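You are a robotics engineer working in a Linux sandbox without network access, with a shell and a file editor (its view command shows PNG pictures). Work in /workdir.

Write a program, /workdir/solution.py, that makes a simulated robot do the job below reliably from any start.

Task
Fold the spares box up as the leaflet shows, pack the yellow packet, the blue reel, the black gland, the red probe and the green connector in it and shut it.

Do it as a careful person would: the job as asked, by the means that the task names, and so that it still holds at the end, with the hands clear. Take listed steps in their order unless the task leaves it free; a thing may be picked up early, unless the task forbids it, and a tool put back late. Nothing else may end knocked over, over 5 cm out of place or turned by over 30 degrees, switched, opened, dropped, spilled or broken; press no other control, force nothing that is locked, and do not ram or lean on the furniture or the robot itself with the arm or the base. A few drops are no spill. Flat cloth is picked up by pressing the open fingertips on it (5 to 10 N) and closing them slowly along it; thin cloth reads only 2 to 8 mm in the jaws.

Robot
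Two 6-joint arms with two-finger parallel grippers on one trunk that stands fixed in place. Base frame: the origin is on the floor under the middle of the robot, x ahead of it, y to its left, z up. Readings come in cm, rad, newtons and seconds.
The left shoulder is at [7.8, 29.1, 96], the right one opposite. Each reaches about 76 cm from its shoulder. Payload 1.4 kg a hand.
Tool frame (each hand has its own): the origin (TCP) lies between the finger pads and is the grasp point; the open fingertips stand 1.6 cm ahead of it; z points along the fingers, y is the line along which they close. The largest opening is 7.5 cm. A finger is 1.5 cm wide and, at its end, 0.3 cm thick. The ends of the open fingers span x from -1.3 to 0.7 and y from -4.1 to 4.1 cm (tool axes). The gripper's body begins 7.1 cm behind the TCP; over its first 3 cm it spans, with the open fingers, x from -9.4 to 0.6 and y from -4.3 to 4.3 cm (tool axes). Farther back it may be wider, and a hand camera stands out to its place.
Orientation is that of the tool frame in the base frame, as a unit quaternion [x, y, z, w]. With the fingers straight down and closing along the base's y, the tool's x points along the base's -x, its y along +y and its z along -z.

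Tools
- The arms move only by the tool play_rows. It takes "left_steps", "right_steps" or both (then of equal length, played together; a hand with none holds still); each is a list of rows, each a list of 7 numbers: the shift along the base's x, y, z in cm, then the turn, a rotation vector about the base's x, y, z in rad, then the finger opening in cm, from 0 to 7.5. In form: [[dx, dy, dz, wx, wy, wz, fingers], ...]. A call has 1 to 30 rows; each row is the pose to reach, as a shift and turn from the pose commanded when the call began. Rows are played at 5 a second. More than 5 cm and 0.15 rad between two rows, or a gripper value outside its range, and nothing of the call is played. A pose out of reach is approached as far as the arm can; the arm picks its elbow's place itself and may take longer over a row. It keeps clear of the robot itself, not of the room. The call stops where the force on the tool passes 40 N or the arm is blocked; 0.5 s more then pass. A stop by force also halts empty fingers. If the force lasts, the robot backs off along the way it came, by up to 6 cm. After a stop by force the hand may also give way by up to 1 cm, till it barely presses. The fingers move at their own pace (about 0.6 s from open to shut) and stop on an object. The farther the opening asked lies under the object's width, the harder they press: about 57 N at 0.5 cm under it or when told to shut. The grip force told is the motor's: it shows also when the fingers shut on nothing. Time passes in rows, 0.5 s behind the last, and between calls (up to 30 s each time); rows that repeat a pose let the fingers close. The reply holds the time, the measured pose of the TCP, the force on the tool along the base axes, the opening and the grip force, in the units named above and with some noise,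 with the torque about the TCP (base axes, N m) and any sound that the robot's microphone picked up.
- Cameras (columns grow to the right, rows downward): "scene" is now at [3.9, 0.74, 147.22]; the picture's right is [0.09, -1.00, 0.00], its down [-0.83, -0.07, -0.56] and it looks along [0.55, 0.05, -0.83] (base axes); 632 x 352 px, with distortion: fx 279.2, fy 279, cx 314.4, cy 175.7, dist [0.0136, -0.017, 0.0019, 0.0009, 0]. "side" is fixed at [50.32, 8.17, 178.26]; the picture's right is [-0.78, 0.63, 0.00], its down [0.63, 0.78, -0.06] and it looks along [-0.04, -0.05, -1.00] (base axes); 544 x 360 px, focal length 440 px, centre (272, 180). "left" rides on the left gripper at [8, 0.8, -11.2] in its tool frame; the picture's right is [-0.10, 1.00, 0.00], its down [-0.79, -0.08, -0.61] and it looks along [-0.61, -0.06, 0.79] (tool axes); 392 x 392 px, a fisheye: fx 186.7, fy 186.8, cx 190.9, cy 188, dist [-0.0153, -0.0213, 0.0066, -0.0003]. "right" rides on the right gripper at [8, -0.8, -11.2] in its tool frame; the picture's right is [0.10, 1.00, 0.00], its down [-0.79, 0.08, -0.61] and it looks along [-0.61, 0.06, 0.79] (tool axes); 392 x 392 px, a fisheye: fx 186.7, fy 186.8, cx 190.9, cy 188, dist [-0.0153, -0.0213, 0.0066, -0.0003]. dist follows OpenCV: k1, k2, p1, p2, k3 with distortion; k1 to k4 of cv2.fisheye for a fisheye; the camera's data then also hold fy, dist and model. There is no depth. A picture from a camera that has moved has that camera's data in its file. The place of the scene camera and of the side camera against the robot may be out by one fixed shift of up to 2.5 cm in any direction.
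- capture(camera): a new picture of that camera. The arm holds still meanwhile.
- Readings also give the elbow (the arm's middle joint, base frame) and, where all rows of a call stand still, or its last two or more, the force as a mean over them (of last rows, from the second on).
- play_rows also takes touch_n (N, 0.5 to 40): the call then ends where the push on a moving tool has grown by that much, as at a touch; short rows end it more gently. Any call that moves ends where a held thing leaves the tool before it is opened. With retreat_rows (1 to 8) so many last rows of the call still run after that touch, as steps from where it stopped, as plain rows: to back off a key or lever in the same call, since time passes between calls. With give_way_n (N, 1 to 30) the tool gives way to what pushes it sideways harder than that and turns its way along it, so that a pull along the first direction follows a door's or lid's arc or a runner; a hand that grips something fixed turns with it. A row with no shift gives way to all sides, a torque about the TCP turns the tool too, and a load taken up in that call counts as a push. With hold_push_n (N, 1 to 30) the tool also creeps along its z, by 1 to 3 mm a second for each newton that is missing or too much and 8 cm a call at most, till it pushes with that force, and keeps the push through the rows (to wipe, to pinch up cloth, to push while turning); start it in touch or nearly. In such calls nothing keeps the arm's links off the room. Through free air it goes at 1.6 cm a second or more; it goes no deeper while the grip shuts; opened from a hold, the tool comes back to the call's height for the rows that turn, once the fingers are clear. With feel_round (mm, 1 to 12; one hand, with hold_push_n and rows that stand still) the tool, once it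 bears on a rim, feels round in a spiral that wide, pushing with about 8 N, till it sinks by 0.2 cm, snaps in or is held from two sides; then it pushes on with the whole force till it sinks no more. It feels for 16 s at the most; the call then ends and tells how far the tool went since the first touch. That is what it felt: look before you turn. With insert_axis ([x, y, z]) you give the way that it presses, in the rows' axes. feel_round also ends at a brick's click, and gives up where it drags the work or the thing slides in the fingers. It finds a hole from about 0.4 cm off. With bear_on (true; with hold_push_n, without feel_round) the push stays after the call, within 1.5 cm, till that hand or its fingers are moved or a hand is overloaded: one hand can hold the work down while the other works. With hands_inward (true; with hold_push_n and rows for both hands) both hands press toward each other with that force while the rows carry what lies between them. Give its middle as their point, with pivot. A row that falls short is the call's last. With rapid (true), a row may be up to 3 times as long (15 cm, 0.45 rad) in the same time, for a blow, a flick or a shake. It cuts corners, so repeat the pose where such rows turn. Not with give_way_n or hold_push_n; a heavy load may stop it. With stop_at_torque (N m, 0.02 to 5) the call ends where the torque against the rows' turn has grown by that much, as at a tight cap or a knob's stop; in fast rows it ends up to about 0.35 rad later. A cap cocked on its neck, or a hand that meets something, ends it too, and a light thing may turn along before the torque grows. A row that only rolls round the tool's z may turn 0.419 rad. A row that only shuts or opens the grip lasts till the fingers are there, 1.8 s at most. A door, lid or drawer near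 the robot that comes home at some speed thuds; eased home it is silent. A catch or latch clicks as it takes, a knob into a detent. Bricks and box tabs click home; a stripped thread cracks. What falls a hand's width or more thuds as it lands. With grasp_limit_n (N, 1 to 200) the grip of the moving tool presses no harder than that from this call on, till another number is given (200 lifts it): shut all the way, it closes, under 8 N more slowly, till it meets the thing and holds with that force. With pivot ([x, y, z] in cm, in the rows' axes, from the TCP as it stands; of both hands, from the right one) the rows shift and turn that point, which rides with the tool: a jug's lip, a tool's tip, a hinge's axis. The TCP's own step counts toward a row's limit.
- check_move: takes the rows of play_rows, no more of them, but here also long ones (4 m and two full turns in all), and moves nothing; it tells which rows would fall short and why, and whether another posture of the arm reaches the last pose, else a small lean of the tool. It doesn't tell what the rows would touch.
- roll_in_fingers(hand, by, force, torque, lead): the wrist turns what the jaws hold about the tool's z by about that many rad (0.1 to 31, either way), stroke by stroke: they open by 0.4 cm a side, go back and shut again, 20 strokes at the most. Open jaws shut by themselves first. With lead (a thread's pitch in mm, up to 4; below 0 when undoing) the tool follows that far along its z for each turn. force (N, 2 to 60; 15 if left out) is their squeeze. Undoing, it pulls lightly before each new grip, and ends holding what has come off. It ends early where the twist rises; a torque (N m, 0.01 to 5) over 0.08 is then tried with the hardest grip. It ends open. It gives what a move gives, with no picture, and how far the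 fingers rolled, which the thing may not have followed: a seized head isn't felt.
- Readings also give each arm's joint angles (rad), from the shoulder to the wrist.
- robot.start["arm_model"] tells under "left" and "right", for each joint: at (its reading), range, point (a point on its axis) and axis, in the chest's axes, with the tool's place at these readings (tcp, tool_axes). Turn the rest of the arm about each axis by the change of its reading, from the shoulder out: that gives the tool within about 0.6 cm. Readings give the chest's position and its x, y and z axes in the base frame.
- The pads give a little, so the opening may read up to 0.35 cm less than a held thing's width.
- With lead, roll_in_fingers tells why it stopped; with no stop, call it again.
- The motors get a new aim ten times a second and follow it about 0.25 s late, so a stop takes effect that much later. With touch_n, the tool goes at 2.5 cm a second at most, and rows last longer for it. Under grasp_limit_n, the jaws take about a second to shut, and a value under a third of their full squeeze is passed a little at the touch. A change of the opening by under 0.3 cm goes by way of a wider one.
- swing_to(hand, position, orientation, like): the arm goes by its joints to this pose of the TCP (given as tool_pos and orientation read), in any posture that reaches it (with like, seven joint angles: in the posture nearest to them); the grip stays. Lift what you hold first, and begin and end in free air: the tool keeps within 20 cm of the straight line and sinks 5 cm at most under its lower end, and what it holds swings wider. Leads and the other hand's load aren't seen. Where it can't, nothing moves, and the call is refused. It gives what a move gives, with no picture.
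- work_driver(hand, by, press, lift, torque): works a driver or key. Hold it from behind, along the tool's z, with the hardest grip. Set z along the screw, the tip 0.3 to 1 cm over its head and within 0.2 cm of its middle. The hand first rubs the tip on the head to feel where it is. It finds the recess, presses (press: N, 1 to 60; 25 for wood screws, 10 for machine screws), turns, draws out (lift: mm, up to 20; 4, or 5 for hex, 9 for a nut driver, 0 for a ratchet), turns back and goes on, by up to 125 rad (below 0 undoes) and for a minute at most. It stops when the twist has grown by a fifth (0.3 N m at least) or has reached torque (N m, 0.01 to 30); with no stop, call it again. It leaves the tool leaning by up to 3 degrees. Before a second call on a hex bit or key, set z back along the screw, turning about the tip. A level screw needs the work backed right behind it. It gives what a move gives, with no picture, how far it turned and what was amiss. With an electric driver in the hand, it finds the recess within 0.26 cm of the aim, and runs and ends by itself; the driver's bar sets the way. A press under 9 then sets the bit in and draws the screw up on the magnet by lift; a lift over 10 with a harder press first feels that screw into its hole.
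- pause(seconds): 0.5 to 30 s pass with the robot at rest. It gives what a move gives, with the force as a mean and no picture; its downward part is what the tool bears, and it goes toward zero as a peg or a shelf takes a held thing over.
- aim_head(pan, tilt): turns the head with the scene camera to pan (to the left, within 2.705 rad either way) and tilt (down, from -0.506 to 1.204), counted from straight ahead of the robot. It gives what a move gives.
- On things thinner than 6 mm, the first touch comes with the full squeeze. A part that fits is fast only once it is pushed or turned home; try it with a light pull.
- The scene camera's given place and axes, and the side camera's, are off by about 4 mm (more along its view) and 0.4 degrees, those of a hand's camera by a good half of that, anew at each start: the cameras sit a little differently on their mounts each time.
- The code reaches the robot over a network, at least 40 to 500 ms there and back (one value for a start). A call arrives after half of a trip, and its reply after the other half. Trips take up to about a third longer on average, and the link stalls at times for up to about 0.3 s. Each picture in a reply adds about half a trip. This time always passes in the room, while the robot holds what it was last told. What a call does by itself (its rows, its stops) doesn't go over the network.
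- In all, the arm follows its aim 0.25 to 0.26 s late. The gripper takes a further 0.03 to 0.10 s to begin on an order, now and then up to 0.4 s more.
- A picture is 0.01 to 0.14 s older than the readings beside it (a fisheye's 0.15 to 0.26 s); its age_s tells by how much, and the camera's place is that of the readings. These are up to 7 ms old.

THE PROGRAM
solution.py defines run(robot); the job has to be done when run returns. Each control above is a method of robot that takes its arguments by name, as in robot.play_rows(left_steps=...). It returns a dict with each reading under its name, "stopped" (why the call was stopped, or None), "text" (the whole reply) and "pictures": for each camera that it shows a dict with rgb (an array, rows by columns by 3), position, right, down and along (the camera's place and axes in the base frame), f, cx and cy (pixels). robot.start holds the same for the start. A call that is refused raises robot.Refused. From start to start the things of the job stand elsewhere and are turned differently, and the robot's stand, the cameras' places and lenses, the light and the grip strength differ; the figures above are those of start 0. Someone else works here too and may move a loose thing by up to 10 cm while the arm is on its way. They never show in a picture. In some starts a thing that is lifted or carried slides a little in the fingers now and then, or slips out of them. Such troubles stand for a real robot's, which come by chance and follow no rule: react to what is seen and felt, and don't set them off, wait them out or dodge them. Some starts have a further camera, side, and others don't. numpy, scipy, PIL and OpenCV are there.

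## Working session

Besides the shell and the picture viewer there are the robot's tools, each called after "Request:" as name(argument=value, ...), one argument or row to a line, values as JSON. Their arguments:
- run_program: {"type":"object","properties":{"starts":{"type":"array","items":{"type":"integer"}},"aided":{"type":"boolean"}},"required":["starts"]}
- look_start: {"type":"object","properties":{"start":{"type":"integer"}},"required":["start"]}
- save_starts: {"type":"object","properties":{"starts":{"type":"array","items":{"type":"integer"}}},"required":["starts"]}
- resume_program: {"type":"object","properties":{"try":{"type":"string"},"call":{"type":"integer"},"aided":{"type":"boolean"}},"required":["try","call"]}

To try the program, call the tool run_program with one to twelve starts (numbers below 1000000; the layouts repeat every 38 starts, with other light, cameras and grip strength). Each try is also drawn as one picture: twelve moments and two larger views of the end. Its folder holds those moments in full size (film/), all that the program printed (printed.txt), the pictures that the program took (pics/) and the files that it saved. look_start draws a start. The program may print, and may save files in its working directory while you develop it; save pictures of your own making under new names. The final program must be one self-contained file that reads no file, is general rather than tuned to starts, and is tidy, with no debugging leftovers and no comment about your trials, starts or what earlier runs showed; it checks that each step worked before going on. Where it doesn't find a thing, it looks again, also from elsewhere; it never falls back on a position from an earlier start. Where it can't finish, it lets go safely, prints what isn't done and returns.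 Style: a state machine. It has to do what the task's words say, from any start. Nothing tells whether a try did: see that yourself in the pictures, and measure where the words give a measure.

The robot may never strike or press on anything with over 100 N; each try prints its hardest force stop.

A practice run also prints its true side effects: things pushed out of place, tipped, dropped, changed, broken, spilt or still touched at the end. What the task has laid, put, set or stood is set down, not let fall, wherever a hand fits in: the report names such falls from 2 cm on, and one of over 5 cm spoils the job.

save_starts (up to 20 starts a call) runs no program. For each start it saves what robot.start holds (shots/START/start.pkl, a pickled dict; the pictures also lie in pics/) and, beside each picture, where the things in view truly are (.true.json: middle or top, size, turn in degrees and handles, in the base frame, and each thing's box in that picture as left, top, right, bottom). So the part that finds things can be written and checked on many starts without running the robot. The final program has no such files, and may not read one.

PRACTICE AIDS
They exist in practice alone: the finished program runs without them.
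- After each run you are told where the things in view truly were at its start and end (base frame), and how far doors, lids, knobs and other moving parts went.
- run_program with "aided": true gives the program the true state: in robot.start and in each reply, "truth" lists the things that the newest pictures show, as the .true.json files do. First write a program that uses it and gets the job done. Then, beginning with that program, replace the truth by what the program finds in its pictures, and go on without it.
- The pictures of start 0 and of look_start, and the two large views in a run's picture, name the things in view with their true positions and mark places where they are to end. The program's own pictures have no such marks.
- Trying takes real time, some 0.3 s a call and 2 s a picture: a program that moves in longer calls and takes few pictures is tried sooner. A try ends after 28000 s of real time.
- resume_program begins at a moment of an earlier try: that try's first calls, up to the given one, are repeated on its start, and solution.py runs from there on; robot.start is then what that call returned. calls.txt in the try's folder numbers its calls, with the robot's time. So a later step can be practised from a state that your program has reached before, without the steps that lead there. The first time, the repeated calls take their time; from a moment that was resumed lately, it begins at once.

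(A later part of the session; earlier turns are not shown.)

View /workdir/v/chk_075.png

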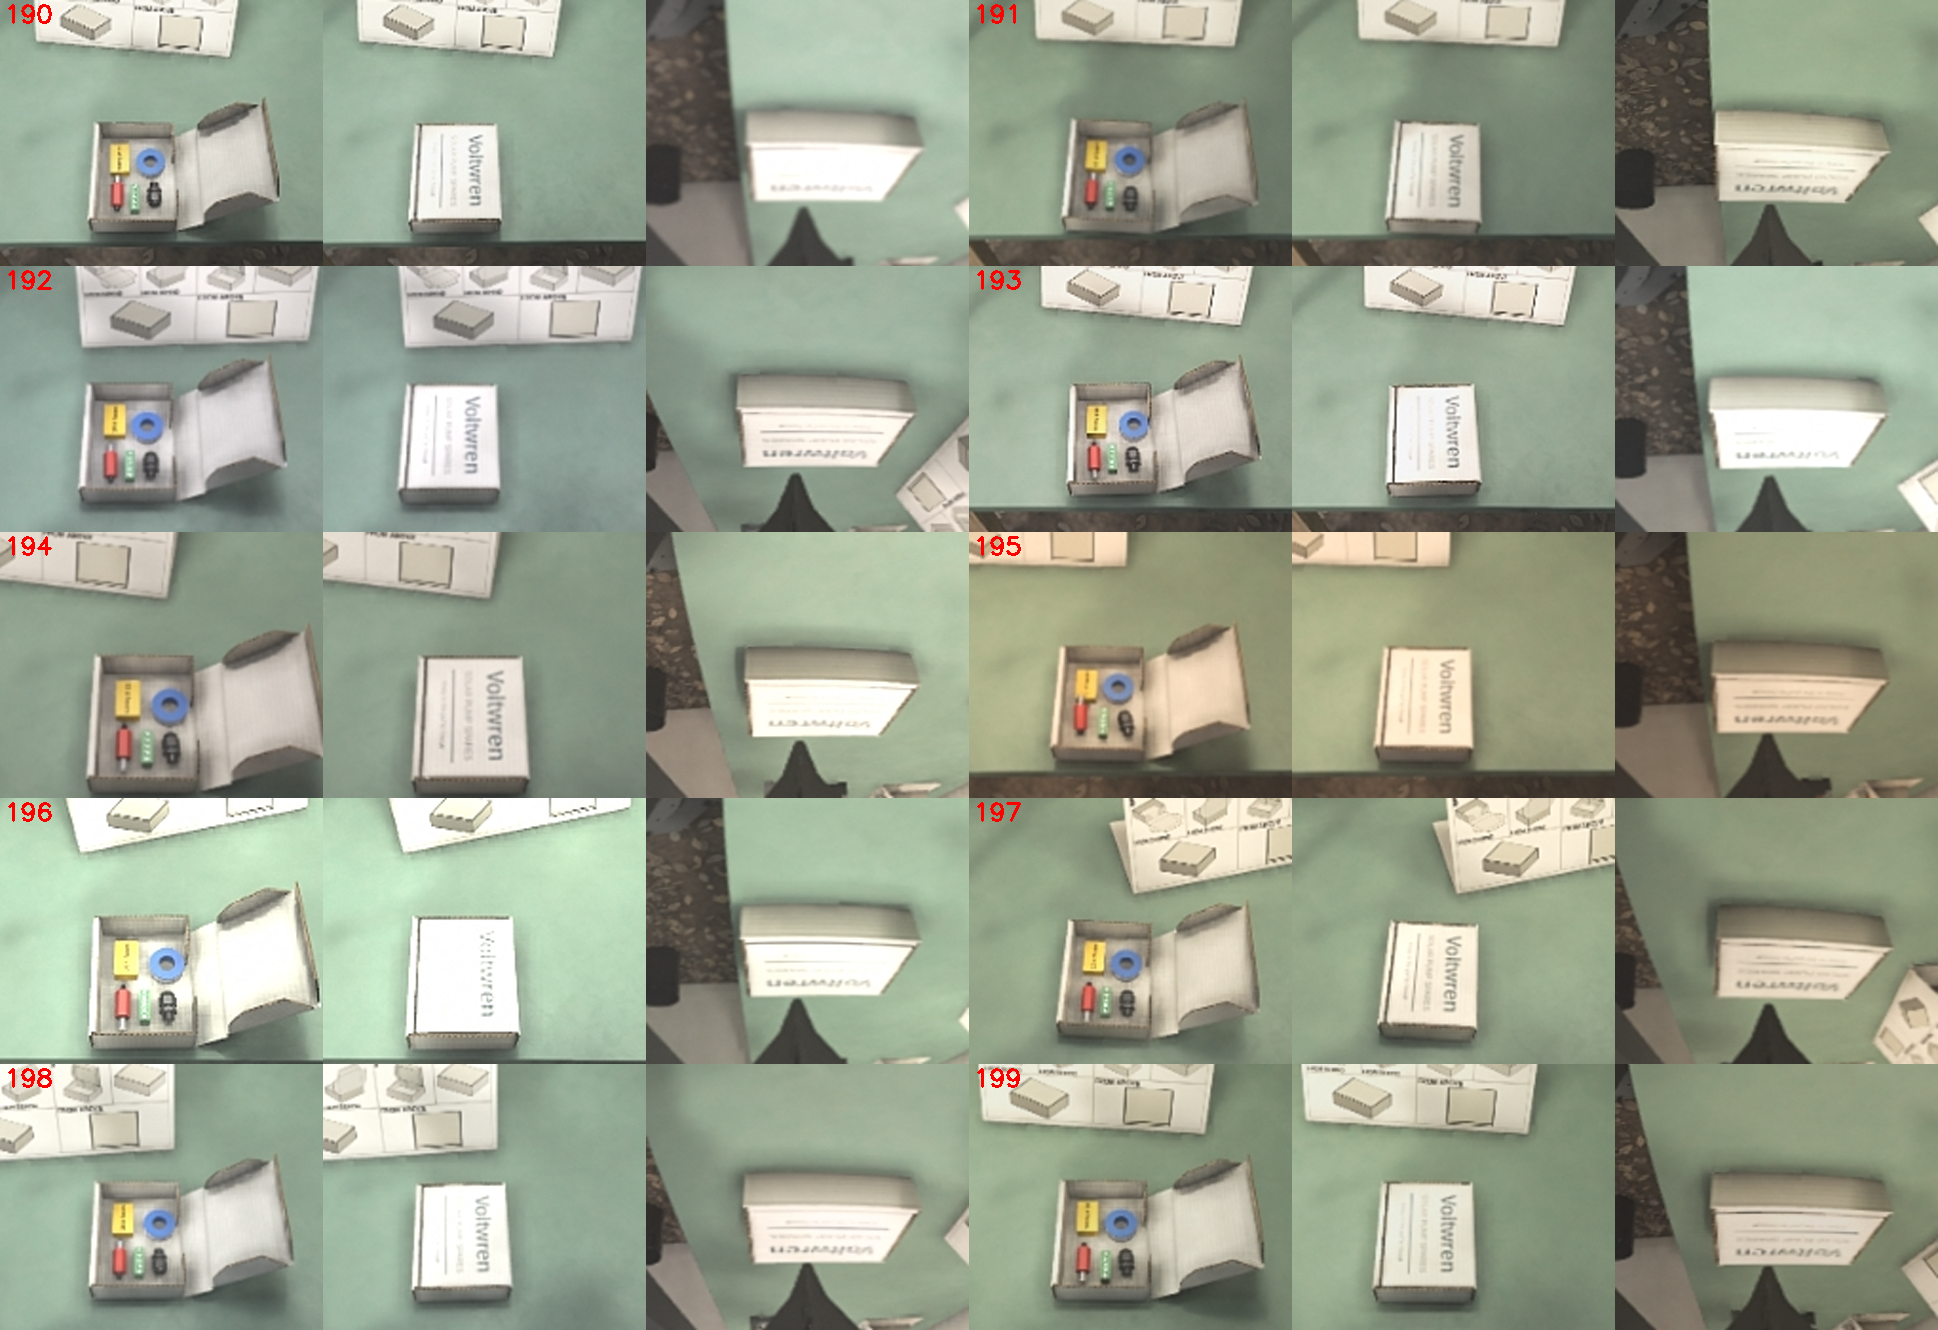

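View /workdir/runs/075_start195/film.png

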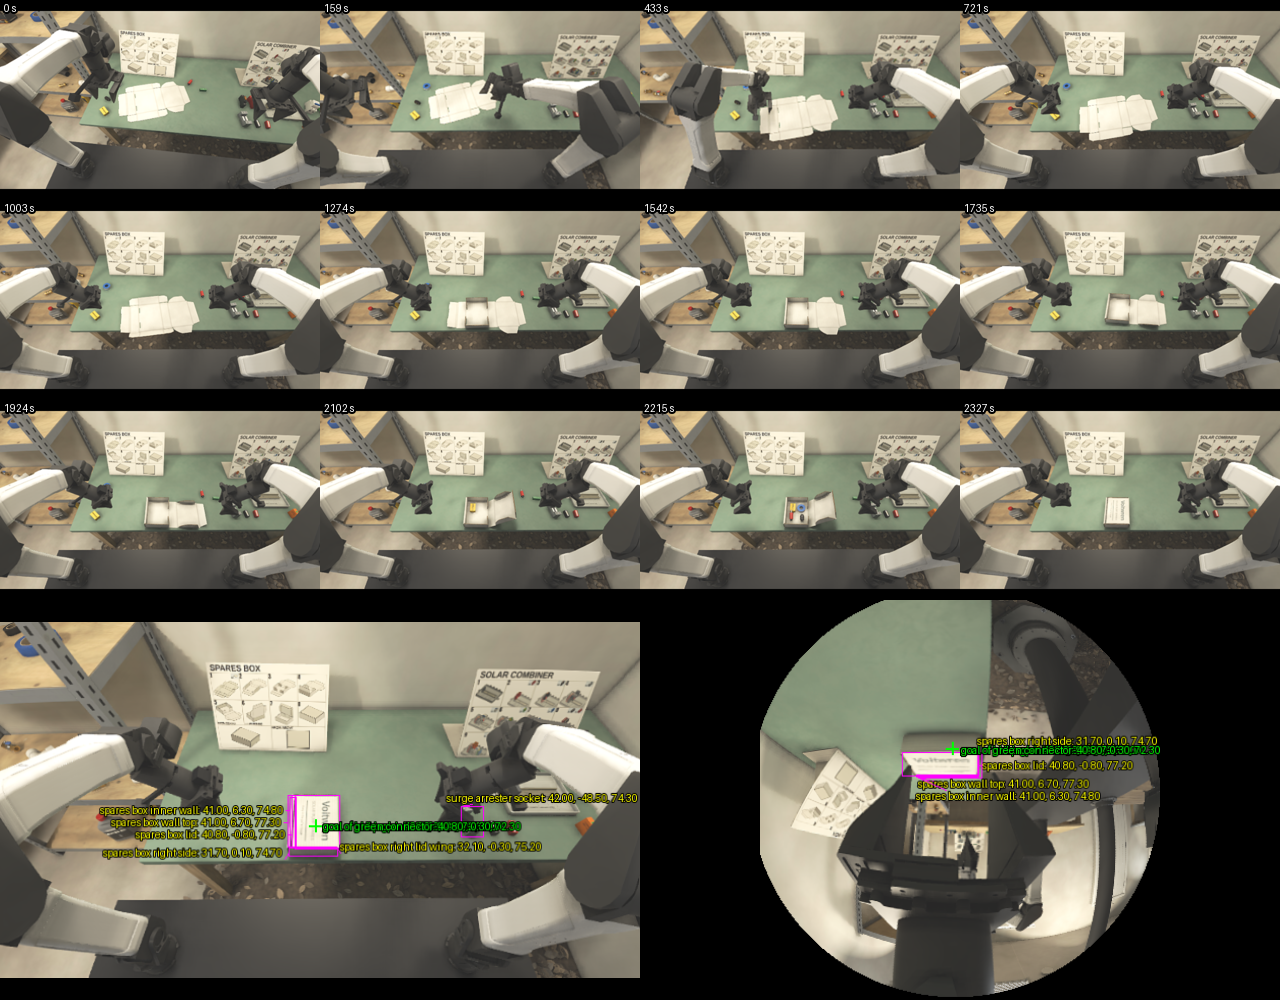

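Request:
run_program(
  starts=[200,201,202,203,204,205,206,207,208,209],
)

```text
start 200: the program ran to its end; ended at 1994 s after 840 calls; force stops 0; side effects: none; picture: runs/076_start200/film.png
truly, at the start (base frame, cm): spares box middle [49.7, 1.1, 72.1], turned -155.0 degrees; yellow packet middle [55.4, 31.4, 73.0], turned 113.0 degrees; spares box inside top [49.8, 1.0, 72.3], turned -155.0 degrees; blue reel middle [62.5, 20.9, 72.9], turned 142.0 degrees; black gland middle [42.0, 27.3, 73.1], turned 150.0 degrees; red probe middle [40.1, -31.4, 73.0], turned 120.0 degrees; green connector middle [62.7, -38.2, 73.0], turned 79.0 degrees; spares box right back ear middle [43.3, -12.6, 72.1], turned to 0.0 degrees (shut 90.0, open 0.0); spares box right lid wing middle [48.3, -20.8, 72.1], turned to 0.0 degrees (shut 90.0, open 0.0); spares box right side middle [39.1, -3.8, 72.1], turned to 0.0 degrees (shut 90.0, open 0.0); spares box back wall middle [53.9, -7.7, 72.1], turned to -0.0 degrees (shut 90.0, open 0.0); spares box lid middle [57.8, -16.0, 72.1], turned to -0.0 degrees (shut 90.0, open 0.0); spares box right front ear middle [35.0, 5.0, 72.1], turned to -0.0 degrees (shut 90.0, open 0.0); spares box lid flap middle [61.5, -23.9, 72.1], turned to 0.0 degrees (shut 90.0, open 0.0); spares box front wall middle [45.6, 9.9, 72.1], turned to -0.0 degrees (shut 90.0, open 0.0); spares box wall top middle [44.4, 12.6, 72.1], turned to -0.0 degrees (shut 90.0, open 0.0)
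truly, at the end (base frame, cm): spares box middle [41.7, -0.2, 72.1], turned 177.0 degrees; yellow packet middle [46.0, 2.2, 73.3], turned 177.0 degrees; spares box inside top [41.7, -0.3, 72.3], turned 177.0 degrees; blue reel middle [44.5, -3.5, 73.2], turned 49.0 degrees; black gland middle [38.2, -3.5, 73.4], turned 86.0 degrees; red probe middle [38.6, 3.0, 73.3], turned 87.0 degrees; green connector middle [38.3, -0.2, 73.3], turned -3.0 degrees; spares box wall top middle [42.1, 6.7, 77.3], turned to 81.9 degrees (shut 90.0, open 0.0); spares box right front ear middle [35.9, 7.0, 74.7], turned to 89.6 degrees (shut 90.0, open 0.0); spares box front wall middle [42.1, 7.0, 74.7], turned to 89.5 degrees (shut 90.0, open 0.0); spares box inner wall middle [42.1, 6.3, 74.8], turned to 97.2 degrees (shut 90.0, open 0.0); spares box lid flap middle [42.0, 5.8, 75.1], turned to 87.1 degrees (shut 90.0, open 0.0); spares box left front ear middle [48.3, 6.3, 74.7], turned to 89.6 degrees (shut 90.0, open 0.0); spares box right lid wing middle [33.2, -0.1, 75.3], turned to 95.4 degrees (shut 90.0, open 0.0); spares box right side middle [32.6, 0.3, 74.7], turned to 89.6 degrees (shut 90.0, open 0.0); spares box lid middle [41.7, -0.9, 77.2], turned to 92.6 degrees (shut 90.0, open 0.0)
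truly, parts that move: spares box right back ear turns from 90 (shut) to 0 (open) degrees: 0 at the start, -29.7 to 172 on the way, 91.1 at the end; spares box right lid wing turns from 90 (shut) to 0 (open) degrees: 0 at the start, 0 to 160.6 on the way, 95.4 at the end; spares box right side turns from 90 (shut) to 0 (open) degrees: 0 at the start, 0 to 148.8 on the way, 89.6 at the end; spares box back wall turns from 90 (shut) to 0 (open) degrees: -0 at the start, -0.5 to 90.6 on the way, 87.7 at the end; spares box lid turns from 90 (shut) to 0 (open) degrees: -0 at the start, -1.7 to 92.6 on the way, 92.6 at the end; spares box right front ear turns from 90 (shut) to 0 (open) degrees: -0 at the start, -29.3 to 172 on the way, 89.6 at the end; spares box lid flap turns from 90 (shut) to 0 (open) degrees: 0 at the start, 0 to 121.2 on the way, 87.1 at the end; spares box front wall turns from 90 (shut) to 0 (open) degrees: -0 at the start, -0.2 to 90.7 on the way, 89.5 at the end

start 201: the program ran to its end; ended at 1897 s after 822 calls; force stops 0; side effects: none; picture: runs/076_start201/film.png
truly, at the start (base frame, cm): spares box middle [47.8, 9.5, 72.1], turned -145.0 degrees; yellow packet middle [65.7, 25.7, 73.0], turned -156.0 degrees; spares box inside top [47.9, 9.4, 72.3], turned -145.0 degrees; blue reel middle [56.4, 36.4, 72.9], turned 160.0 degrees; black gland middle [64.4, 39.1, 73.1], turned 117.0 degrees; red probe middle [43.7, -29.1, 73.0], turned 112.0 degrees; green connector middle [64.4, -27.8, 73.0], turned -144.0 degrees; spares box inner wall middle [38.9, 22.1, 72.1], turned to -0.0 degrees (shut 90.0, open 0.0); spares box wall top middle [40.5, 19.8, 72.1], turned to -0.0 degrees (shut 90.0, open 0.0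); spares box front wall middle [42.2, 17.4, 72.1], turned to -0.0 degrees (shut 90.0, open 0.0); spares box right front ear middle [32.6, 10.7, 72.1], turned to -0.0 degrees (shut 90.0, open 0.0); spares box right side middle [38.2, 2.7, 72.1], turned to 0.0 degrees (shut 90.0, open 0.0); spares box left front ear middle [51.7, 24.2, 72.1], turned to -0.0 degrees (shut 90.0, open 0.0); spares box left side middle [57.4, 16.3, 72.1], turned to 0.0 degrees (shut 90.0, open 0.0); spares box back wall middle [53.4, 1.6, 72.1], turned to -0.0 degrees (shut 90.0, open 0.0); spares box right back ear middle [43.8, -5.2, 72.1], turned to 0.0 degrees (shut 90.0, open 0.0)
truly, at the end (base frame, cm): spares box middle [40.6, 0.4, 72.1], turned 178.0 degrees; yellow packet middle [44.5, 3.0, 73.3], turned 178.0 degrees; spares box inside top [40.6, 0.2, 72.3], turned 178.0 degrees; blue reel middle [43.5, -2.6, 73.2], turned 70.0 degrees; black gland middle [37.2, -3.2, 73.4], turned 102.0 degrees; red probe middle [37.0, 3.4, 73.3], turned 90.0 degrees; green connector middle [36.7, 0.3, 73.3], turned 179.0 degrees; spares box wall top middle [40.8, 7.3, 77.3], turned to 82.2 degrees (shut 90.0, open 0.0); spares box front wall middle [40.8, 7.6, 74.7], turned to 89.5 degrees (shut 90.0, open 0.0); spares box inner wall middle [40.8, 6.9, 74.8], turned to 96.9 degrees (shut 90.0, open 0.0); spares box lid flap middle [40.8, 6.4, 75.1], turned to 87.0 degrees (shut 90.0, open 0.0); spares box left front ear middle [47.0, 7.1, 74.7], turned to 89.6 degrees (shut 90.0, open 0.0); surge arrester socket middle [42.0, -48.5, 74.3], turned -83.0 degrees; spares box lid middle [40.6, -0.3, 77.2], turned to 92.7 degrees (shut 90.0, open 0.0); spares box right lid wing middle [32.1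, 0.2, 75.3], turned to 95.7 degrees (shut 90.0, open 0.0); spares box right side middle [31.5, 0.6, 74.7], turned to 90.1 degrees (shut 90.0, open 0.0)
truly, parts that move: spares box inner wall turns from 90 (shut) to 0 (open) degrees: -0 at the start, -1.4 to 114.9 on the way, 96.9 at the end; spares box wall top turns from 90 (shut) to 0 (open) degrees: -0 at the start, -0.2 to 98 on the way, 82.2 at the end; spares box front wall turns from 90 (shut) to 0 (open) degrees: -0 at the start, -0.2 to 90.6 on the way, 89.5 at the end; spares box right front ear turns from 90 (shut) to 0 (open) degrees: -0 at the start, -31.8 to 172 on the way, 89.6 at the end; spares box right side turns from 90 (shut) to 0 (open) degrees: 0 at the start, 0 to 149.4 on the way, 90.1 at the end; spares box left front ear turns from 90 (shut) to 0 (open) degrees: -0 at the start, -22.7 to 171.7 on the way, 89.6 at the end; spares box left side turns from 90 (shut) to 0 (open) degrees: 0 at the start, 0 to 146.2 on the way, 90 at the end; spares box back wall turns from 90 (shut) to 0 (open) degrees: -0 at the start, -0.2 to 90.6 on the way, 87.6 at the end

start 202: the program ran to its end; ended at 2166 s after 938 calls; force stops 0; side effects: none; picture: runs/076_start202/film.png
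truly, at the start (base frame, cm): spares box middle [50.8, 4.6, 72.1], turned 175.0 degrees; yellow packet middle [41.2, 27.7, 73.0], turned -8.0 degrees; spares box inside top [50.8, 4.5, 72.3], turned 175.0 degrees; blue reel middle [75.3, 37.2, 72.9], turned 34.0 degrees; black gland middle [51.4, 29.6, 73.1], turned -36.0 degrees; red probe middle [40.6, -31.0, 73.0], turned -19.0 degrees; green connector middle [70.0, -31.4, 73.0], turned 90.0 degrees; spares box right back ear middle [38.4, -4.0, 72.1], turned to 0.0 degrees (shut 90.0, open 0.0); spares box right lid wing middle [38.6, -13.6, 72.1], turned to 0.0 degrees (shut 90.0, open 0.0); spares box right side middle [39.2, 5.6, 72.1], turned to 0.0 degrees (shut 90.0, open 0.0); spares box back wall middle [50.0, -5.1, 72.1], turned to -0.0 degrees (shut 90.0, open 0.0); spares box lid middle [49.2, -14.2, 72.1], turned to -0.0 degrees (shut 90.0, open 0.0); spares box right front ear middle [40.0, 15.3, 72.1], turned to -0.0 degrees (shut 90.0, open 0.0); spares box lid flap middle [48.5, -23.0, 72.1], turned to 0.0 degrees (shut 90.0, open 0.0); spares box front wall middle [51.7, 14.3, 72.1], turned to -0.0 degrees (shut 90.0, open 0.0); spares box wall top middle [51.9, 17.2, 72.1], turned to -0.0 degrees (shut 90.0, open 0.0)
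truly, at the end (base frame, cm): spares box middle [44.5, 0.7, 72.1], turned 180.0 degrees; yellow packet middle [48.5, 3.5, 73.3], turned 2.0 degrees; spares box inside top [44.5, 0.6, 72.3], turned 180.0 degrees; blue reel middle [47.5, -2.5, 73.2], turned -45.0 degrees; black gland middle [41.3, -2.5, 73.4], turned -88.0 degrees; red probe middle [41.9, 4.1, 73.3], turned -88.0 degrees; green connector middle [41.0, 0.7, 73.3], turned 1.0 degrees; spares box wall top middle [44.5, 7.6, 77.3], turned to 82.9 degrees (shut 90.0, open 0.0); spares box right front ear middle [38.3, 7.6, 74.7], turned to 89.6 degrees (shut 90.0, open 0.0); spares box front wall middle [44.5, 7.9, 74.7], turned to 89.5 degrees (shut 90.0, open 0.0); spares box inner wall middle [44.5, 7.2, 74.8], turned to 96.3 degrees (shut 90.0, open 0.0); spares box lid flap middle [44.5, 6.8, 75.0], turned to 86.6 degrees (shut 90.0, open 0.0); spares box left front ear middle [50.8, 7.6, 74.7], turned to 89.6 degrees (shut 90.0, open 0.0); spares box lid middle [44.5, 0.0, 77.2], turned to 93.1 degrees (shut 90.0, open 0.0); spares box right side middle [35.4, 0.7, 74.7], turned to 90.1 degrees (shut 90.0, open 0.0); spares box back wall middle [44.5, -6.5, 74.7], turned to 87.6 degrees (shut 90.0, open 0.0)
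truly, parts that move: spares box right back ear turns from 90 (shut) to 0 (open) degrees: 0 at the start, -38.6 to 171.8 on the way, 90.1 at the end; spares box right lid wing turns from 90 (shut) to 0 (open) degrees: 0 at the start, 0 to 161.6 on the way, 95.8 at the end; spares box right side turns from 90 (shut) to 0 (open) degrees: 0 at the start, 0 to 151.1 on the way, 90.1 at the end; spares box back wall turns from 90 (shut) to 0 (open) degrees: -0 at the start, -0.2 to 90.6 on the way, 87.6 at the end; spares box lid turns from 90 (shut) to 0 (open) degrees: -0 at the start, -0.2 to 93.1 on the way, 93.1 at the end; spares box right front ear turns from 90 (shut) to 0 (open) degrees: -0 at the start, -38.2 to 172 on the way, 89.6 at the end; spares box lid flap turns from 90 (shut) to 0 (open) degrees: 0 at the start, 0 to 123.1 on the way, 86.6 at the end; spares box front wall turns from 90 (shut) to 0 (open) degrees: -0 at the start, -0.2 to 90.8 on the way, 89.5 at the end

start 203: the program ran to its end; ended at 1724 s after 738 calls; force stops 1, the hardest at 40 N; side effects: none; picture: runs/076_start203/film.png
truly, at the start (base frame, cm): spares box middle [41.4, 0.0, 72.1], turned -167.0 degrees; yellow packet middle [22.2, 8.5, 73.0], turned -101.0 degrees; spares box inside top [41.4, -0.1, 72.3], turned -167.0 degrees; blue reel middle [42.9, 26.3, 72.9], turned -151.0 degrees; black gland middle [33.5, 24.3, 73.1], turned -109.0 degrees; red probe middle [29.4, -32.9, 73.0], turned 79.0 degrees; green connector middle [37.6, -33.8, 73.0], turned -150.0 degrees; spares box right front ear middle [27.8, 6.9, 72.1], turned to -0.0 degrees (shut 90.0, open 0.0); spares box wall top middle [38.5, 12.3, 72.1], turned to -0.0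 degrees (shut 90.0, open 0.0); spares box front wall middle [39.2, 9.5, 72.1], turned to -0.0 degrees (shut 90.0, open 0.0); spares box inner wall middle [37.9, 15.1, 72.1], turned to -0.0 degrees (shut 90.0, open 0.0); spares box right side middle [30.0, -2.6, 72.1], turned to 0.0 degrees (shut 90.0, open 0.0); spares box right back ear middle [32.2, -12.0, 72.1], turned to 0.0 degrees (shut 90.0, open 0.0); spares box right lid wing middle [35.4, -21.1, 72.1], turned to 0.0 degrees (shut 90.0, open 0.0); spares box left front ear middle [50.6, 12.2, 72.1], turned to -0.0 degrees (shut 90.0, open 0.0); spares box back wall middle [43.6, -9.4, 72.1], turned to -0.0 degrees (shut 90.0, open 0.0)
truly, at the end (base frame, cm): spares box middle [39.4, 1.1, 72.1], turned -180.0 degrees; yellow packet middle [43.5, 3.9, 73.3], turned -178.0 degrees; spares box inside top [39.4, 1.0, 72.3], turned -180.0 degrees; blue reel middle [42.7, -1.9, 73.2], turned 121.0 degrees; black gland middle [35.9, -2.1, 73.4], turned -88.0 degrees; red probe middle [35.9, 4.2, 73.3], turned 91.0 degrees; green connector middle [35.3, 1.2, 73.3], turned -179.0 degrees; spares box wall top middle [39.3, 8.0, 77.3], turned to 81.0 degrees (shut 90.0, open 0.0); spares box right front ear middle [33.1, 7.9, 74.7], turned to 89.6 degrees (shut 90.0, open 0.0); spares box front wall middle [39.3, 8.3, 74.7], turned to 89.5 degrees (shut 90.0, open 0.0); spares box inner wall middle [39.3, 7.6, 74.8], turned to 98.1 degrees (shut 90.0, open 0.0); spares box lid flap middle [39.3, 7.2, 75.2], turned to 87.6 degrees (shut 90.0, open 0.0); spares box left front ear middle [45.6, 8.0, 74.7], turned to 89.6 degrees (shut 90.0, open 0.0); spares box lid middle [39.4, 0.4, 77.3], turned to 92.1 degrees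 (shut 90.0, open 0.0); spares box right lid wing middle [30.9, 0.7, 75.4], turned to 97.0 degrees (shut 90.0, open 0.0); spares box right side middle [30.2, 1.1, 74.7], turned to 89.7 degrees (shut 90.0, open 0.0)
truly, parts that move: spares box right front ear turns from 90 (shut) to 0 (open) degrees: -0 at the start, -27.8 to 172 on the way, 89.6 at the end; spares box wall top turns from 90 (shut) to 0 (open) degrees: -0 at the start, -0.1 to 98.2 on the way, 81 at the end; spares box front wall turns from 90 (shut) to 0 (open) degrees: -0 at the start, -0.1 to 90.5 on the way, 89.5 at the end; spares box inner wall turns from 90 (shut) to 0 (open) degrees: -0 at the start, -1.1 to 114.9 on the way, 98.1 at the end; spares box right side turns from 90 (shut) to 0 (open) degrees: 0 at the start, 0 to 148.4 on the way, 89.7 at the end; spares box right back ear turns from 90 (shut) to 0 (open) degrees: 0 at the start, -28.2 to 168.8 on the way, 91.8 at the end; spares box right lid wing turns from 90 (shut) to 0 (open) degrees: 0 at the start, 0 to 163.8 on the way, 97 at the end; spares box left front ear turns from 90 (shut) to 0 (open) degrees: -0 at the start, -24.8 to 171 on the way, 89.6 at the end

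start 204: the program ran to its end; ended at 1740 s after 916 calls; force stops 1, the hardest at 40 N; side effects: none; picture: runs/076_start204/film.png
truly, at the start (base frame, cm): spares box middle [45.1, 1.4, 72.1], turned 150.0 degrees; yellow packet middle [38.1, 34.6, 73.0], turned 33.0 degrees; spares box inside top [45.0, 1.3, 72.3], turned 150.0 degrees; blue reel middle [62.4, 20.0, 72.9], turned 6.0 degrees; black gland middle [53.9, 32.3, 73.1], turned -126.0 degrees; red probe middle [50.7, -39.0, 73.0], turned -110.0 degrees; green connector middle [65.4, -8.7, 73.0], turned 115.0 degrees; spares box right front ear middle [39.9, 15.7, 72.1], turned to -0.0 degrees (shut 90.0, open 0.0); spares box right side middle [35.0, 7.3, 72.1], turned to -0.0 degrees (shut 90.0, open 0.0); surge arrester socket middle [42.0, -58.5, 74.3], turned -83.0 degrees; spares box wall top middle [51.4, 12.3, 72.1], turned to -0.0 degrees (shut 90.0, open 0.0); spares box front wall middle [50.0, 9.8, 72.1], turned to -0.0 degrees (shut 90.0, open 0.0); spares box inner wall middle [52.9, 14.8, 72.1], turned to -0.0 degrees (shut 90.0, open 0.0); spares box lid flap middle [31.1, -22.5, 72.1], turned to 0.0 degrees (shut 90.0, open 0.0); spares box right back ear middle [30.1, -1.0, 72.1], turned to 0.0 degrees (shut 90.0, open 0.0); black plug-in fuse middle [40.0, -66.0, 73.1], turned -86.0 degrees
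truly, at the end (base frame, cm): spares box middle [40.8, 0.0, 72.1], turned 178.0 degrees; yellow packet middle [44.3, 2.4, 73.3], turned -2.0 degrees; spares box inside top [40.7, -0.2, 72.3], turned 178.0 degrees; blue reel middle [43.6, -3.3, 73.2], turned -85.0 degrees; black gland middle [37.1, -3.4, 73.4], turned -91.0 degrees; red probe middle [37.8, 3.0, 73.3], turned -91.0 degrees; green connector middle [36.9, 0.0, 73.3], turned -1.0 degrees; spares box wall top middle [41.0, 6.8, 77.3], turned to 89.8 degrees (shut 90.0, open 0.0); spares box right front ear middle [34.8, 7.0, 74.7], turned to 89.6 degrees (shut 90.0, open 0.0); spares box front wall middle [41.0, 7.2, 74.7], turned to 89.4 degrees (shut 90.0, open 0.0); spares box inner wall middle [41.0, 6.5, 74.7], turned to 89.4 degrees (shut 90.0, open 0.0); spares box lid flap middle [41.0, 6.0, 74.9], turned to 86.3 degrees (shut 90.0, open 0.0); spares box left front ear middle [47.2, 6.6, 74.7], turned to 89.6 degrees (shut 90.0, open 0.0); spares box lid middle [40.7, -0.7, 77.1], turned to 93.5 degrees (shut 90.0, open 0.0); spares box right lid wing middle [32.3, -0.1, 75.2], turned to 98.0 degrees (shut 90.0, open 0.0); spares box right side middle [31.6, 0.3, 74.7], turned to 89.7 degrees (shut 90.0, open 0.0)
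truly, parts that move: spares box right front ear turns from 90 (shut) to 0 (open) degrees: -0 at the start, -29.7 to 170.8 on the way, 89.6 at the end; spares box right side turns from 90 (shut) to 0 (open) degrees: -0 at the start, -0 to 148.9 on the way, 89.7 at the end; spares box wall top turns from 90 (shut) to 0 (open) degrees: -0 at the start, -0.2 to 95.4 on the way, 89.8 at the end; spares box front wall turns from 90 (shut) to 0 (open) degrees: -0 at the start, -0.2 to 90.8 on the way, 89.4 at the end; spares box inner wall turns from 90 (shut) to 0 (open) degrees: -0 at the start, -1.3 to 111.4 on the way, 89.4 at the end; spares box lid flap turns from 90 (shut) to 0 (open) degrees: 0 at the start, 0 to 119.6 on the way, 86.3 at the end; spares box right back ear turns from 90 (shut) to 0 (open) degrees: 0 at the start, -30.1 to 172 on the way, 91 at the end; spares box left lid wing turns from 90 (shut) to 0 (open) degrees: 0 at the start, 0 to 172 on the way, 102.8 at the end

start 205: the program ran to its end; ended at 1401 s after 760 calls; force stops 0; side effects: none; picture: runs/076_start205/film.png
truly, at the start (base frame, cm): spares box middle [46.5, -10.3, 72.1], turned -29.0 degrees; yellow packet middle [43.2, 19.6, 73.0], turned -161.0 degrees; spares box inside top [46.6, -10.1, 72.3], turned -29.0 degrees; blue reel middle [34.8, 20.6, 72.9], turned -84.0 degrees; black gland middle [47.7, 27.8, 73.1], turned -148.0 degrees; red probe middle [44.7, -52.2, 73.0], turned -106.0 degrees; green connector middle [51.1, -33.5, 73.0], turned 73.0 degrees; spares box inner wall middle [39.0, -23.8, 72.1], turned to -0.0 degrees (shut 90.0, open 0.0); spares box wall top middle [40.4, -21.3, 72.1], turned to -0.0 degrees (shut 90.0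, open 0.0); spares box front wall middle [41.8, -18.8, 72.1], turned to -0.0 degrees (shut 90.0, open 0.0); spares box left back ear middle [41.0, 3.9, 72.1], turned to 0.0 degrees (shut 90.0, open 0.0); spares box left front ear middle [31.6, -13.1, 72.1], turned to -0.0 degrees (shut 90.0, open 0.0); spares box left lid wing middle [46.6, 11.7, 72.1], turned to 0.0 degrees (shut 90.0, open 0.0); spares box left side middle [36.3, -4.6, 72.1], turned to 0.0 degrees (shut 90.0, open 0.0); spares box right front ear middle [52.0, -24.5, 72.1], turned to -0.0 degrees (shut 90.0, open 0.0); spares box back wall middle [51.2, -1.8, 72.1], turned to -0.0 degrees (shut 90.0, open 0.0)
truly, at the end (base frame, cm): spares box middle [39.2, -1.4, 72.1], turned -1.0 degrees; yellow packet middle [44.0, -4.2, 73.3], turned 180.0 degrees; spares box inside top [39.2, -1.2, 72.3], turned -1.0 degrees; blue reel middle [42.4, 1.3, 73.2], turned 180.0 degrees; black gland middle [36.3, 2.2, 73.4], turned 91.0 degrees; red probe middle [36.6, -4.4, 73.3], turned -91.0 degrees; green connector middle [35.3, -1.3, 73.3], turned -1.0 degrees; spares box wall top middle [39.1, -8.2, 77.3], turned to 82.7 degrees (shut 90.0, open 0.0); spares box left front ear middle [32.8, -8.1, 74.7], turned to 89.6 degrees (shut 90.0, open 0.0); spares box front wall middle [39.1, -8.6, 74.7], turned to 89.5 degrees (shut 90.0, open 0.0); spares box inner wall middle [39.1, -7.9, 74.8], turned to 96.4 degrees (shut 90.0, open 0.0); spares box lid flap middle [39.1, -7.4, 74.7], turned to 85.8 degrees (shut 90.0, open 0.0); spares box right front ear middle [45.3, -8.4, 74.7], turned to 89.6 degrees (shut 90.0, open 0.0); spares box lid middle [39.2, -0.7, 77.1], turned to 94.0 degrees (shut 90.0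, open 0.0); spares box left side middle [30.1, -1.2, 74.7], turned to 89.9 degrees (shut 90.0, open 0.0); spares box left lid wing middle [30.7, -0.7, 75.1], turned to 95.3 degrees (shut 90.0, open 0.0)
truly, parts that move: spares box inner wall turns from 90 (shut) to 0 (open) degrees: -0 at the start, -1 to 113.7 on the way, 96.4 at the end; spares box wall top turns from 90 (shut) to 0 (open) degrees: -0 at the start, -0.1 to 98.3 on the way, 82.7 at the end; spares box front wall turns from 90 (shut) to 0 (open) degrees: -0 at the start, -0.1 to 90.6 on the way, 89.5 at the end; spares box left back ear turns from 90 (shut) to 0 (open) degrees: 0 at the start, -29.5 to 172 on the way, 89.8 at the end; spares box left front ear turns from 90 (shut) to 0 (open) degrees: -0 at the start, -29 to 170 on the way, 89.6 at the end; spares box left lid wing turns from 90 (shut) to 0 (open) degrees: 0 at the start, 0 to 160.5 on the way, 95.3 at the end; spares box left side turns from 90 (shut) to 0 (open) degrees: 0 at the start, 0 to 148.7 on the way, 89.9 at the end; spares box right front ear turns from 90 (shut) to 0 (open) degrees: -0 at the start, -23.7 to 172 on the way, 89.6 at the end

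start 206: the program ran to its end; ended at 978 s after 454 calls; force stops 1, the hardest at 40 N; side effects: none; picture: runs/076_start206/film.png
truly, at the start (base frame, cm): spares box middle [46.2, -10.8, 72.1], turned 170.0 degrees; yellow packet middle [36.5, 21.9, 73.0], turned -141.0 degrees; spares box inside top [46.1, -11.0, 72.3], turned 170.0 degrees; blue reel middle [51.8, 19.7, 72.9], turned -176.0 degrees; black gland middle [58.6, 22.4, 73.1], turned 3.0 degrees; red probe middle [56.0, -41.7, 73.0], turned 170.0 degrees; green connector middle [42.5, -54.4, 73.0], turned -51.0 degrees; spares box right back ear middle [32.9, -18.2, 72.1], turned to 0.0 degrees (shut 90.0, open 0.0); spares box right lid wing middle [32.3, -27.8, 72.1], turned to 0.0 degrees (shut 90.0, open 0.0); spares box back wall middle [44.4, -20.4, 72.1], turned to -0.0 degrees (shut 90.0, open 0.0); spares box lid middle [42.8, -29.4, 72.1], turned to -0.0 degrees (shut 90.0, open 0.0); spares box right side middle [34.6, -8.7, 72.1], turned to 0.0 degrees (shut 90.0, open 0.0); spares box lid flap middle [41.3, -38.0, 72.1], turned to 0.0 degrees (shut 90.0, open 0.0); spares box left lid wing middle [53.2, -31.6, 72.1], turned to 0.0 degrees (shut 90.0, open 0.0); spares box left back ear middle [56.0, -22.4, 72.1], turned to 0.0 degrees (shut 90.0, open 0.0); spares box right front ear middle [36.4, 0.9, 72.1], turned to -0.0 degrees (shut 90.0, open 0.0)
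truly, at the end (base frame, cm): spares box middle [39.0, 29.0, 73.0], turned -170.0 degrees; yellow packet middle [50.0, -48.6, 73.0], turned 157.0 degrees; spares box inside top [39.0, 28.8, 73.2], turned -170.0 degrees; blue reel middle [50.6, 26.1, 72.9], turned 179.0 degrees; black gland middle [58.1, 19.8, 73.1], turned -47.0 degrees; red probe middle [35.8, -46.8, 73.0], turned 62.0 degrees; green connector middle [42.5, -54.4, 73.0], turned -51.0 degrees; spares box right front ear middle [30.5, 33.8, 75.5], turned to 103.7 degrees (shut 90.0, open 0.0); spares box inner wall middle [36.3, 44.2, 73.0], turned to -0.8 degrees (shut 90.0, open 0.0); spares box wall top middle [36.8, 41.4, 72.7], turned to 11.2 degrees (shut 90.0, open 0.0); spares box right side middle [28.9, 27.3, 74.5], turned to 71.2 degrees (shut 90.0, open 0.0); spares box front wall middle [37.3, 38.6, 72.7], turned to -1.5 degrees (shut 90.0, open 0.0); spares box left front ear middle [43.8, 36.7, 76.2], turned to 93.5 degrees (shut 90.0, open 0.0); spares box right back ear middle [32.6, 21.3, 75.8], turned to 94.9 degrees (shut 90.0, open 0.0); spares box left side middle [47.8, 30.6, 76.5], turned to 87.2 degrees (shut 90.0, open 0.0); spares box left back ear middle [46.1, 23.6, 76.5], turned to 94.1 degrees (shut 90.0, open 0.0)
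truly, parts that move: spares box right back ear turns from 90 (shut) to 0 (open) degrees: 0 at the start, -29.8 to 172 on the way, 94.9 at the end; spares box right lid wing turns from 90 (shut) to 0 (open) degrees: 0 at the start, 0 to 0.5 on the way, 0.4 at the end; spares box back wall turns from 90 (shut) to 0 (open) degrees: -0 at the start, -1.4 to 0.1 on the way, -1.4 at the end; spares box lid turns from 90 (shut) to 0 (open) degrees: -0 at the start, -0.1 to 0.1 on the way, -0.1 at the end; spares box right side turns from 90 (shut) to 0 (open) degrees: 0 at the start, 0 to 148.8 on the way, 71.2 at the end; spares box lid flap turns from 90 (shut) to 0 (open) degrees: 0 at the start, 0 to 0.2 on the way, 0.2 at the end; spares box left lid wing turns from 90 (shut) to 0 (open) degrees: 0 at the start, 0 to 0.3 on the way, 0.2 at the end; spares box left back ear turns from 90 (shut) to 0 (open) degrees: 0 at the start, -26.9 to 170.6 on the way, 94.1 at the end
Stopped because the box no longer stands as it should. Not done: folding in the ears, rolling over the front wall, folding in the wings and the flap, raising the lid, packing the parts, shutting the box.
Not packed: yellow packet, blue reel, black gland, red probe, green connector.

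start 207: the program ran to its end; ended at 1532 s after 749 calls; force stops 0; side effects: none; picture: runs/076_start207/film.png
truly, at the start (base frame, cm): spares box middle [43.7, -1.8, 72.1], turned 158.0 degrees; yellow packet middle [53.5, 30.9, 73.0], turned -80.0 degrees; spares box inside top [43.6, -2.0, 72.3], turned 158.0 degrees; blue reel middle [57.1, 18.4, 72.9], turned 142.0 degrees; black gland middle [36.9, 21.3, 73.1], turned -148.0 degrees; red probe middle [49.5, -34.9, 73.0], turned -29.0 degrees; green connector middle [56.8, -33.1, 73.0], turned 98.0 degrees; spares box right back ear middle [29.2, -6.5, 72.1], turned to 0.0 degrees (shut 90.0, open 0.0); spares box right lid wing middle [26.7, -15.8, 72.1], turned to 0.0 degrees (shut 90.0, open 0.0); spares box back wall middle [40.1, -10.9, 72.1], turned to -0.0 degrees (shut 90.0, open 0.0); spares box lid middle [36.7, -19.4, 72.1], turned to -0.0 degrees (shut 90.0, open 0.0); spares box right side middle [32.8, 2.5, 72.1], turned to 0.0 degrees (shut 90.0, open 0.0); spares box lid flap middle [33.5, -27.6, 72.1], turned to 0.0 degrees (shut 90.0, open 0.0); spares box left lid wing middle [46.5, -23.6, 72.1], turned to 0.0 degrees (shut 90.0, open 0.0); spares box left back ear middle [51.0, -15.1, 72.1], turned to 0.0 degrees (shut 90.0, open 0.0); spares box right front ear middle [36.4, 11.5, 72.1], turned to -0.0 degrees (shut 90.0, open 0.0)
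truly, at the end (base frame, cm): spares box middle [39.8, 1.5, 72.1], turned 179.0 degrees; yellow packet middle [44.1, 4.1, 73.3], turned -1.0 degrees; spares box inside top [39.8, 1.4, 72.3], turned 179.0 degrees; blue reel middle [42.9, -1.8, 73.2], turned 46.0 degrees; black gland middle [35.9, -1.7, 73.4], turned -91.0 degrees; red probe middle [36.7, 4.9, 73.3], turned -90.0 degrees; green connector middle [36.5, 1.9, 73.3], turned 179.0 degrees; spares box wall top middle [40.0, 8.4, 77.3], turned to 82.4 degrees (shut 90.0, open 0.0); spares box right front ear middle [33.7, 8.5, 74.7], turned to 89.6 degrees (shut 90.0, open 0.0); spares box front wall middle [40.0, 8.7, 74.7], turned to 89.5 degrees (shut 90.0, open 0.0); spares box inner wall middle [39.9, 8.0, 74.8], turned to 96.7 degrees (shut 90.0, open 0.0); spares box lid flap middle [39.9, 7.6, 74.9], turned to 86.5 degrees (shut 90.0, open 0.0); spares box left front ear middle [46.2, 8.2, 74.7], turned to 89.6 degrees (shut 90.0, open 0.0); spares box lid middle [39.8, 0.8, 77.1], turned to 93.2 degrees (shut 90.0, open 0.0); spares box right lid wing middle [31.3, 1.3, 75.2], turned to 96.9 degrees (shut 90.0, open 0.0); spares box right side middle [30.7, 1.7, 74.7], turned to 90.3 degrees (shut 90.0, open 0.0)
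truly, parts that move: spares box right back ear turns from 90 (shut) to 0 (open) degrees: 0 at the start, -31.9 to 172 on the way, 89.7 at the end; spares box right lid wing turns from 90 (shut) to 0 (open) degrees: 0 at the start, 0 to 163.2 on the way, 96.9 at the end; spares box back wall turns from 90 (shut) to 0 (open) degrees: -0 at the start, -0.5 to 90.6 on the way, 87.6 at the end; spares box lid turns from 90 (shut) to 0 (open) degrees: -0 at the start, -0.2 to 93.2 on the way, 93.2 at the end; spares box right side turns from 90 (shut) to 0 (open) degrees: 0 at the start, 0 to 149.4 on the way, 90.3 at the end; spares box lid flap turns from 90 (shut) to 0 (open) degrees: 0 at the start, 0 to 120.5 on the way, 86.5 at the end; spares box left lid wing turns from 90 (shut) to 0 (open) degrees: 0 at the start, 0 to 172 on the way, 102.8 at the end; spares box left back ear turns from 90 (shut) to 0 (open) degrees: 0 at the start, -21.1 to 172 on the way, 90 at the end

start 208: the program ran to its end; ended at 1589 s after 735 calls; force stops 0; side effects: none; picture: runs/076_start208/film.png
truly, at the start (base frame, cm): spares box middle [42.1, 3.6, 72.1], turned 147.0 degrees; yellow packet middle [22.3, 13.9, 73.0], turned -88.0 degrees; spares box inside top [42.0, 3.5, 72.3], turned 147.0 degrees; blue reel middle [26.4, 22.2, 72.9], turned -131.0 degrees; black gland middle [53.2, 27.9, 73.1], turned 130.0 degrees; red probe middle [30.4, -46.3, 73.0], turned -101.0 degrees; green connector middle [61.9, -23.5, 73.0], turned -169.0 degrees; spares box right side middle [32.3, 10.1, 72.1], turned to 0.0 degrees (shut 90.0, open 0.0); spares box right front ear middle [37.7, 18.2, 72.1], turned to -0.0 degrees (shut 90.0, open 0.0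); surge arrester socket middle [32.0, -63.5, 74.3], turned -83.0 degrees; spares box right back ear middle [27.0, 2.0, 72.1], turned to 0.0 degrees (shut 90.0, open 0.0); spares box front wall middle [47.5, 11.8, 72.1], turned to -0.0 degrees (shut 90.0, open 0.0); spares box wall top middle [49.1, 14.2, 72.1], turned to -0.0 degrees (shut 90.0, open 0.0); spares box back wall middle [36.8, -4.5, 72.1], turned to -0.0 degrees (shut 90.0, open 0.0); spares box inner wall middle [50.6, 16.6, 72.1], turned to -0.0 degrees (shut 90.0, open 0.0); spares box right lid wing middle [22.7, -6.6, 72.1], turned to 0.0 degrees (shut 90.0, open 0.0)
truly, at the end (base frame, cm): spares box middle [40.5, 0.3, 72.1], turned 179.0 degrees; yellow packet middle [44.8, 2.7, 73.3], turned -1.0 degrees; spares box inside top [40.5, 0.1, 72.3], turned 179.0 degrees; blue reel middle [43.5, -2.8, 73.2], turned 79.0 degrees; black gland middle [36.8, -2.9, 73.4], turned 93.0 degrees; red probe middle [37.8, 3.7, 73.3], turned -91.0 degrees; green connector middle [36.8, 0.4, 73.3], turned 179.0 degrees; spares box wall top middle [40.7, 7.1, 77.3], turned to 82.2 degrees (shut 90.0, open 0.0); spares box right front ear middle [34.5, 7.2, 74.7], turned to 89.6 degrees (shut 90.0, open 0.0); spares box front wall middle [40.7, 7.5, 74.7], turned to 89.5 degrees (shut 90.0, open 0.0); spares box inner wall middle [40.7, 6.7, 74.8], turned to 97.0 degrees (shut 90.0, open 0.0); spares box lid flap middle [40.7, 6.3, 75.2], turned to 87.6 degrees (shut 90.0, open 0.0); spares box left front ear middle [46.9, 7.0, 74.7], turned to 89.6 degrees (shut 90.0, open 0.0); spares box lid middle [40.5, -0.4, 77.3], turned to 92.1 degrees (shut 90.0, open 0.0); spares box right lid wing middle [32.1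, 0.0, 75.4], turned to 98.4 degrees (shut 90.0, open 0.0); spares box right side middle [31.4, 0.4, 74.7], turned to 90.2 degrees (shut 90.0, open 0.0)
truly, parts that move: spares box right side turns from 90 (shut) to 0 (open) degrees: 0 at the start, 0 to 148.8 on the way, 90.2 at the end; spares box right front ear turns from 90 (shut) to 0 (open) degrees: -0 at the start, -29.1 to 171.5 on the way, 89.6 at the end; spares box right back ear turns from 90 (shut) to 0 (open) degrees: 0 at the start, -29.6 to 172 on the way, 89.7 at the end; spares box front wall turns from 90 (shut) to 0 (open) degrees: -0 at the start, -0.1 to 90.6 on the way, 89.5 at the end; spares box wall top turns from 90 (shut) to 0 (open) degrees: -0 at the start, -0.2 to 97.9 on the way, 82.2 at the end; spares box back wall turns from 90 (shut) to 0 (open) degrees: -0 at the start, -0.2 to 90.5 on the way, 87.6 at the end; spares box inner wall turns from 90 (shut) to 0 (open) degrees: -0 at the start, -0.9 to 113.4 on the way, 97 at the end; spares box right lid wing turns from 90 (shut) to 0 (open) degrees: 0 at the start, 0 to 166.2 on the way, 98.4 at the end

start 209: the program ran to its end; ended at 1762 s after 801 calls; force stops 0; side effects: none; picture: runs/076_start209/film.png
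truly, at the start (base frame, cm): spares box middle [39.4, 7.4, 72.1], turned 160.0 degrees; yellow packet middle [59.0, 41.0, 73.0], turned -28.0 degrees; spares box inside top [39.3, 7.2, 72.3], turned 160.0 degrees; blue reel middle [44.1, 36.4, 72.9], turned 95.0 degrees; black gland middle [24.1, 25.8, 73.1], turned -100.0 degrees; red probe middle [30.5, -32.2, 73.0], turned 1.0 degrees; green connector middle [40.0, -28.9, 73.0], turned 127.0 degrees; spares box right lid wing middle [22.9, -7.1, 72.1], turned to 0.0 degrees (shut 90.0, open 0.0); spares box lid middle [33.0, -10.4, 72.1], turned to -0.0 degrees (shut 90.0, open 0.0); spares box right back ear middle [25.1, 2.2, 72.1], turned to 0.0 degrees (shut 90.0, open 0.0); spares box back wall middle [36.1, -1.8, 72.1], turned to -0.0 degrees (shut 90.0, open 0.0); spares box lid flap middle [30.0, -18.7, 72.1], turned to 0.0 degrees (shut 90.0, open 0.0); spares box right side middle [28.4, 11.3, 72.1], turned to 0.0 degrees (shut 90.0, open 0.0); spares box left lid wing middle [42.8, -14.3, 72.1], turned to 0.0 degrees (shut 90.0, open 0.0); spares box left back ear middle [47.1, -5.7, 72.1], turned to 0.0 degrees (shut 90.0, open 0.0); spares box left side middle [50.4, 3.4, 72.1], turned to 0.0 degrees (shut 90.0, open 0.0)
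truly, at the end (base frame, cm): spares box middle [41.3, 0.0, 72.1], turned 176.0 degrees; yellow packet middle [45.1, 2.3, 73.3], turned -3.0 degrees; spares box inside top [41.2, -0.2, 72.3], turned 176.0 degrees; blue reel middle [44.0, -2.9, 73.2], turned 1.0 degrees; black gland middle [37.7, -3.3, 73.4], turned -93.0 degrees; red probe middle [38.5, 3.3, 73.3], turned -93.0 degrees; green connector middle [37.7, 0.3, 73.3], turned 176.0 degrees; spares box wall top middle [41.7, 6.8, 77.3], turned to 82.8 degrees (shut 90.0, open 0.0); spares box right front ear middle [35.5, 7.2, 74.7], turned to 89.6 degrees (shut 90.0, open 0.0); spares box front wall middle [41.7, 7.2, 74.7], turned to 89.5 degrees (shut 90.0, open 0.0); spares box inner wall middle [41.7, 6.4, 74.8], turned to 96.3 degrees (shut 90.0, open 0.0); spares box lid flap middle [41.6, 6.0, 75.0], turned to 86.7 degrees (shut 90.0, open 0.0); spares box left front ear middle [47.9, 6.4, 74.7], turned to 89.6 degrees (shut 90.0, open 0.0); spares box lid middle [41.2, -0.7, 77.2], turned to 93.0 degrees (shut 90.0, open 0.0); spares box right lid wing middle [32.7, 0.1, 75.3], turned to 95.6 degrees (shut 90.0, open 0.0); spares box right side middle [32.1, 0.5, 74.7], turned to 90.0 degrees (shut 90.0, open 0.0)
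truly, parts that move: spares box right lid wing turns from 90 (shut) to 0 (open) degrees: 0 at the start, 0 to 161.2 on the way, 95.6 at the end; spares box lid turns from 90 (shut) to 0 (open) degrees: -0 at the start, -0.3 to 93 on the way, 93 at the end; spares box right back ear turns from 90 (shut) to 0 (open) degrees: 0 at the start, -30.2 to 172 on the way, 90 at the end; spares box back wall turns from 90 (shut) to 0 (open) degrees: -0 at the start, -0.3 to 90.6 on the way, 87.6 at the end; spares box lid flap turns from 90 (shut) to 0 (open) degrees: 0 at the start, 0 to 119.6 on the way, 86.7 at the end; spares box right side turns from 90 (shut) to 0 (open) degrees: 0 at the start, 0 to 148.9 on the way, 90 at the end; spares box left lid wing turns from 90 (shut) to 0 (open) degrees: 0 at the start, 0 to 172 on the way, 102.8 at the end; spares box left back ear turns from 90 (shut) to 0 (open) degrees: 0 at the start, -22.5 to 172 on the way, 90 at the end
```

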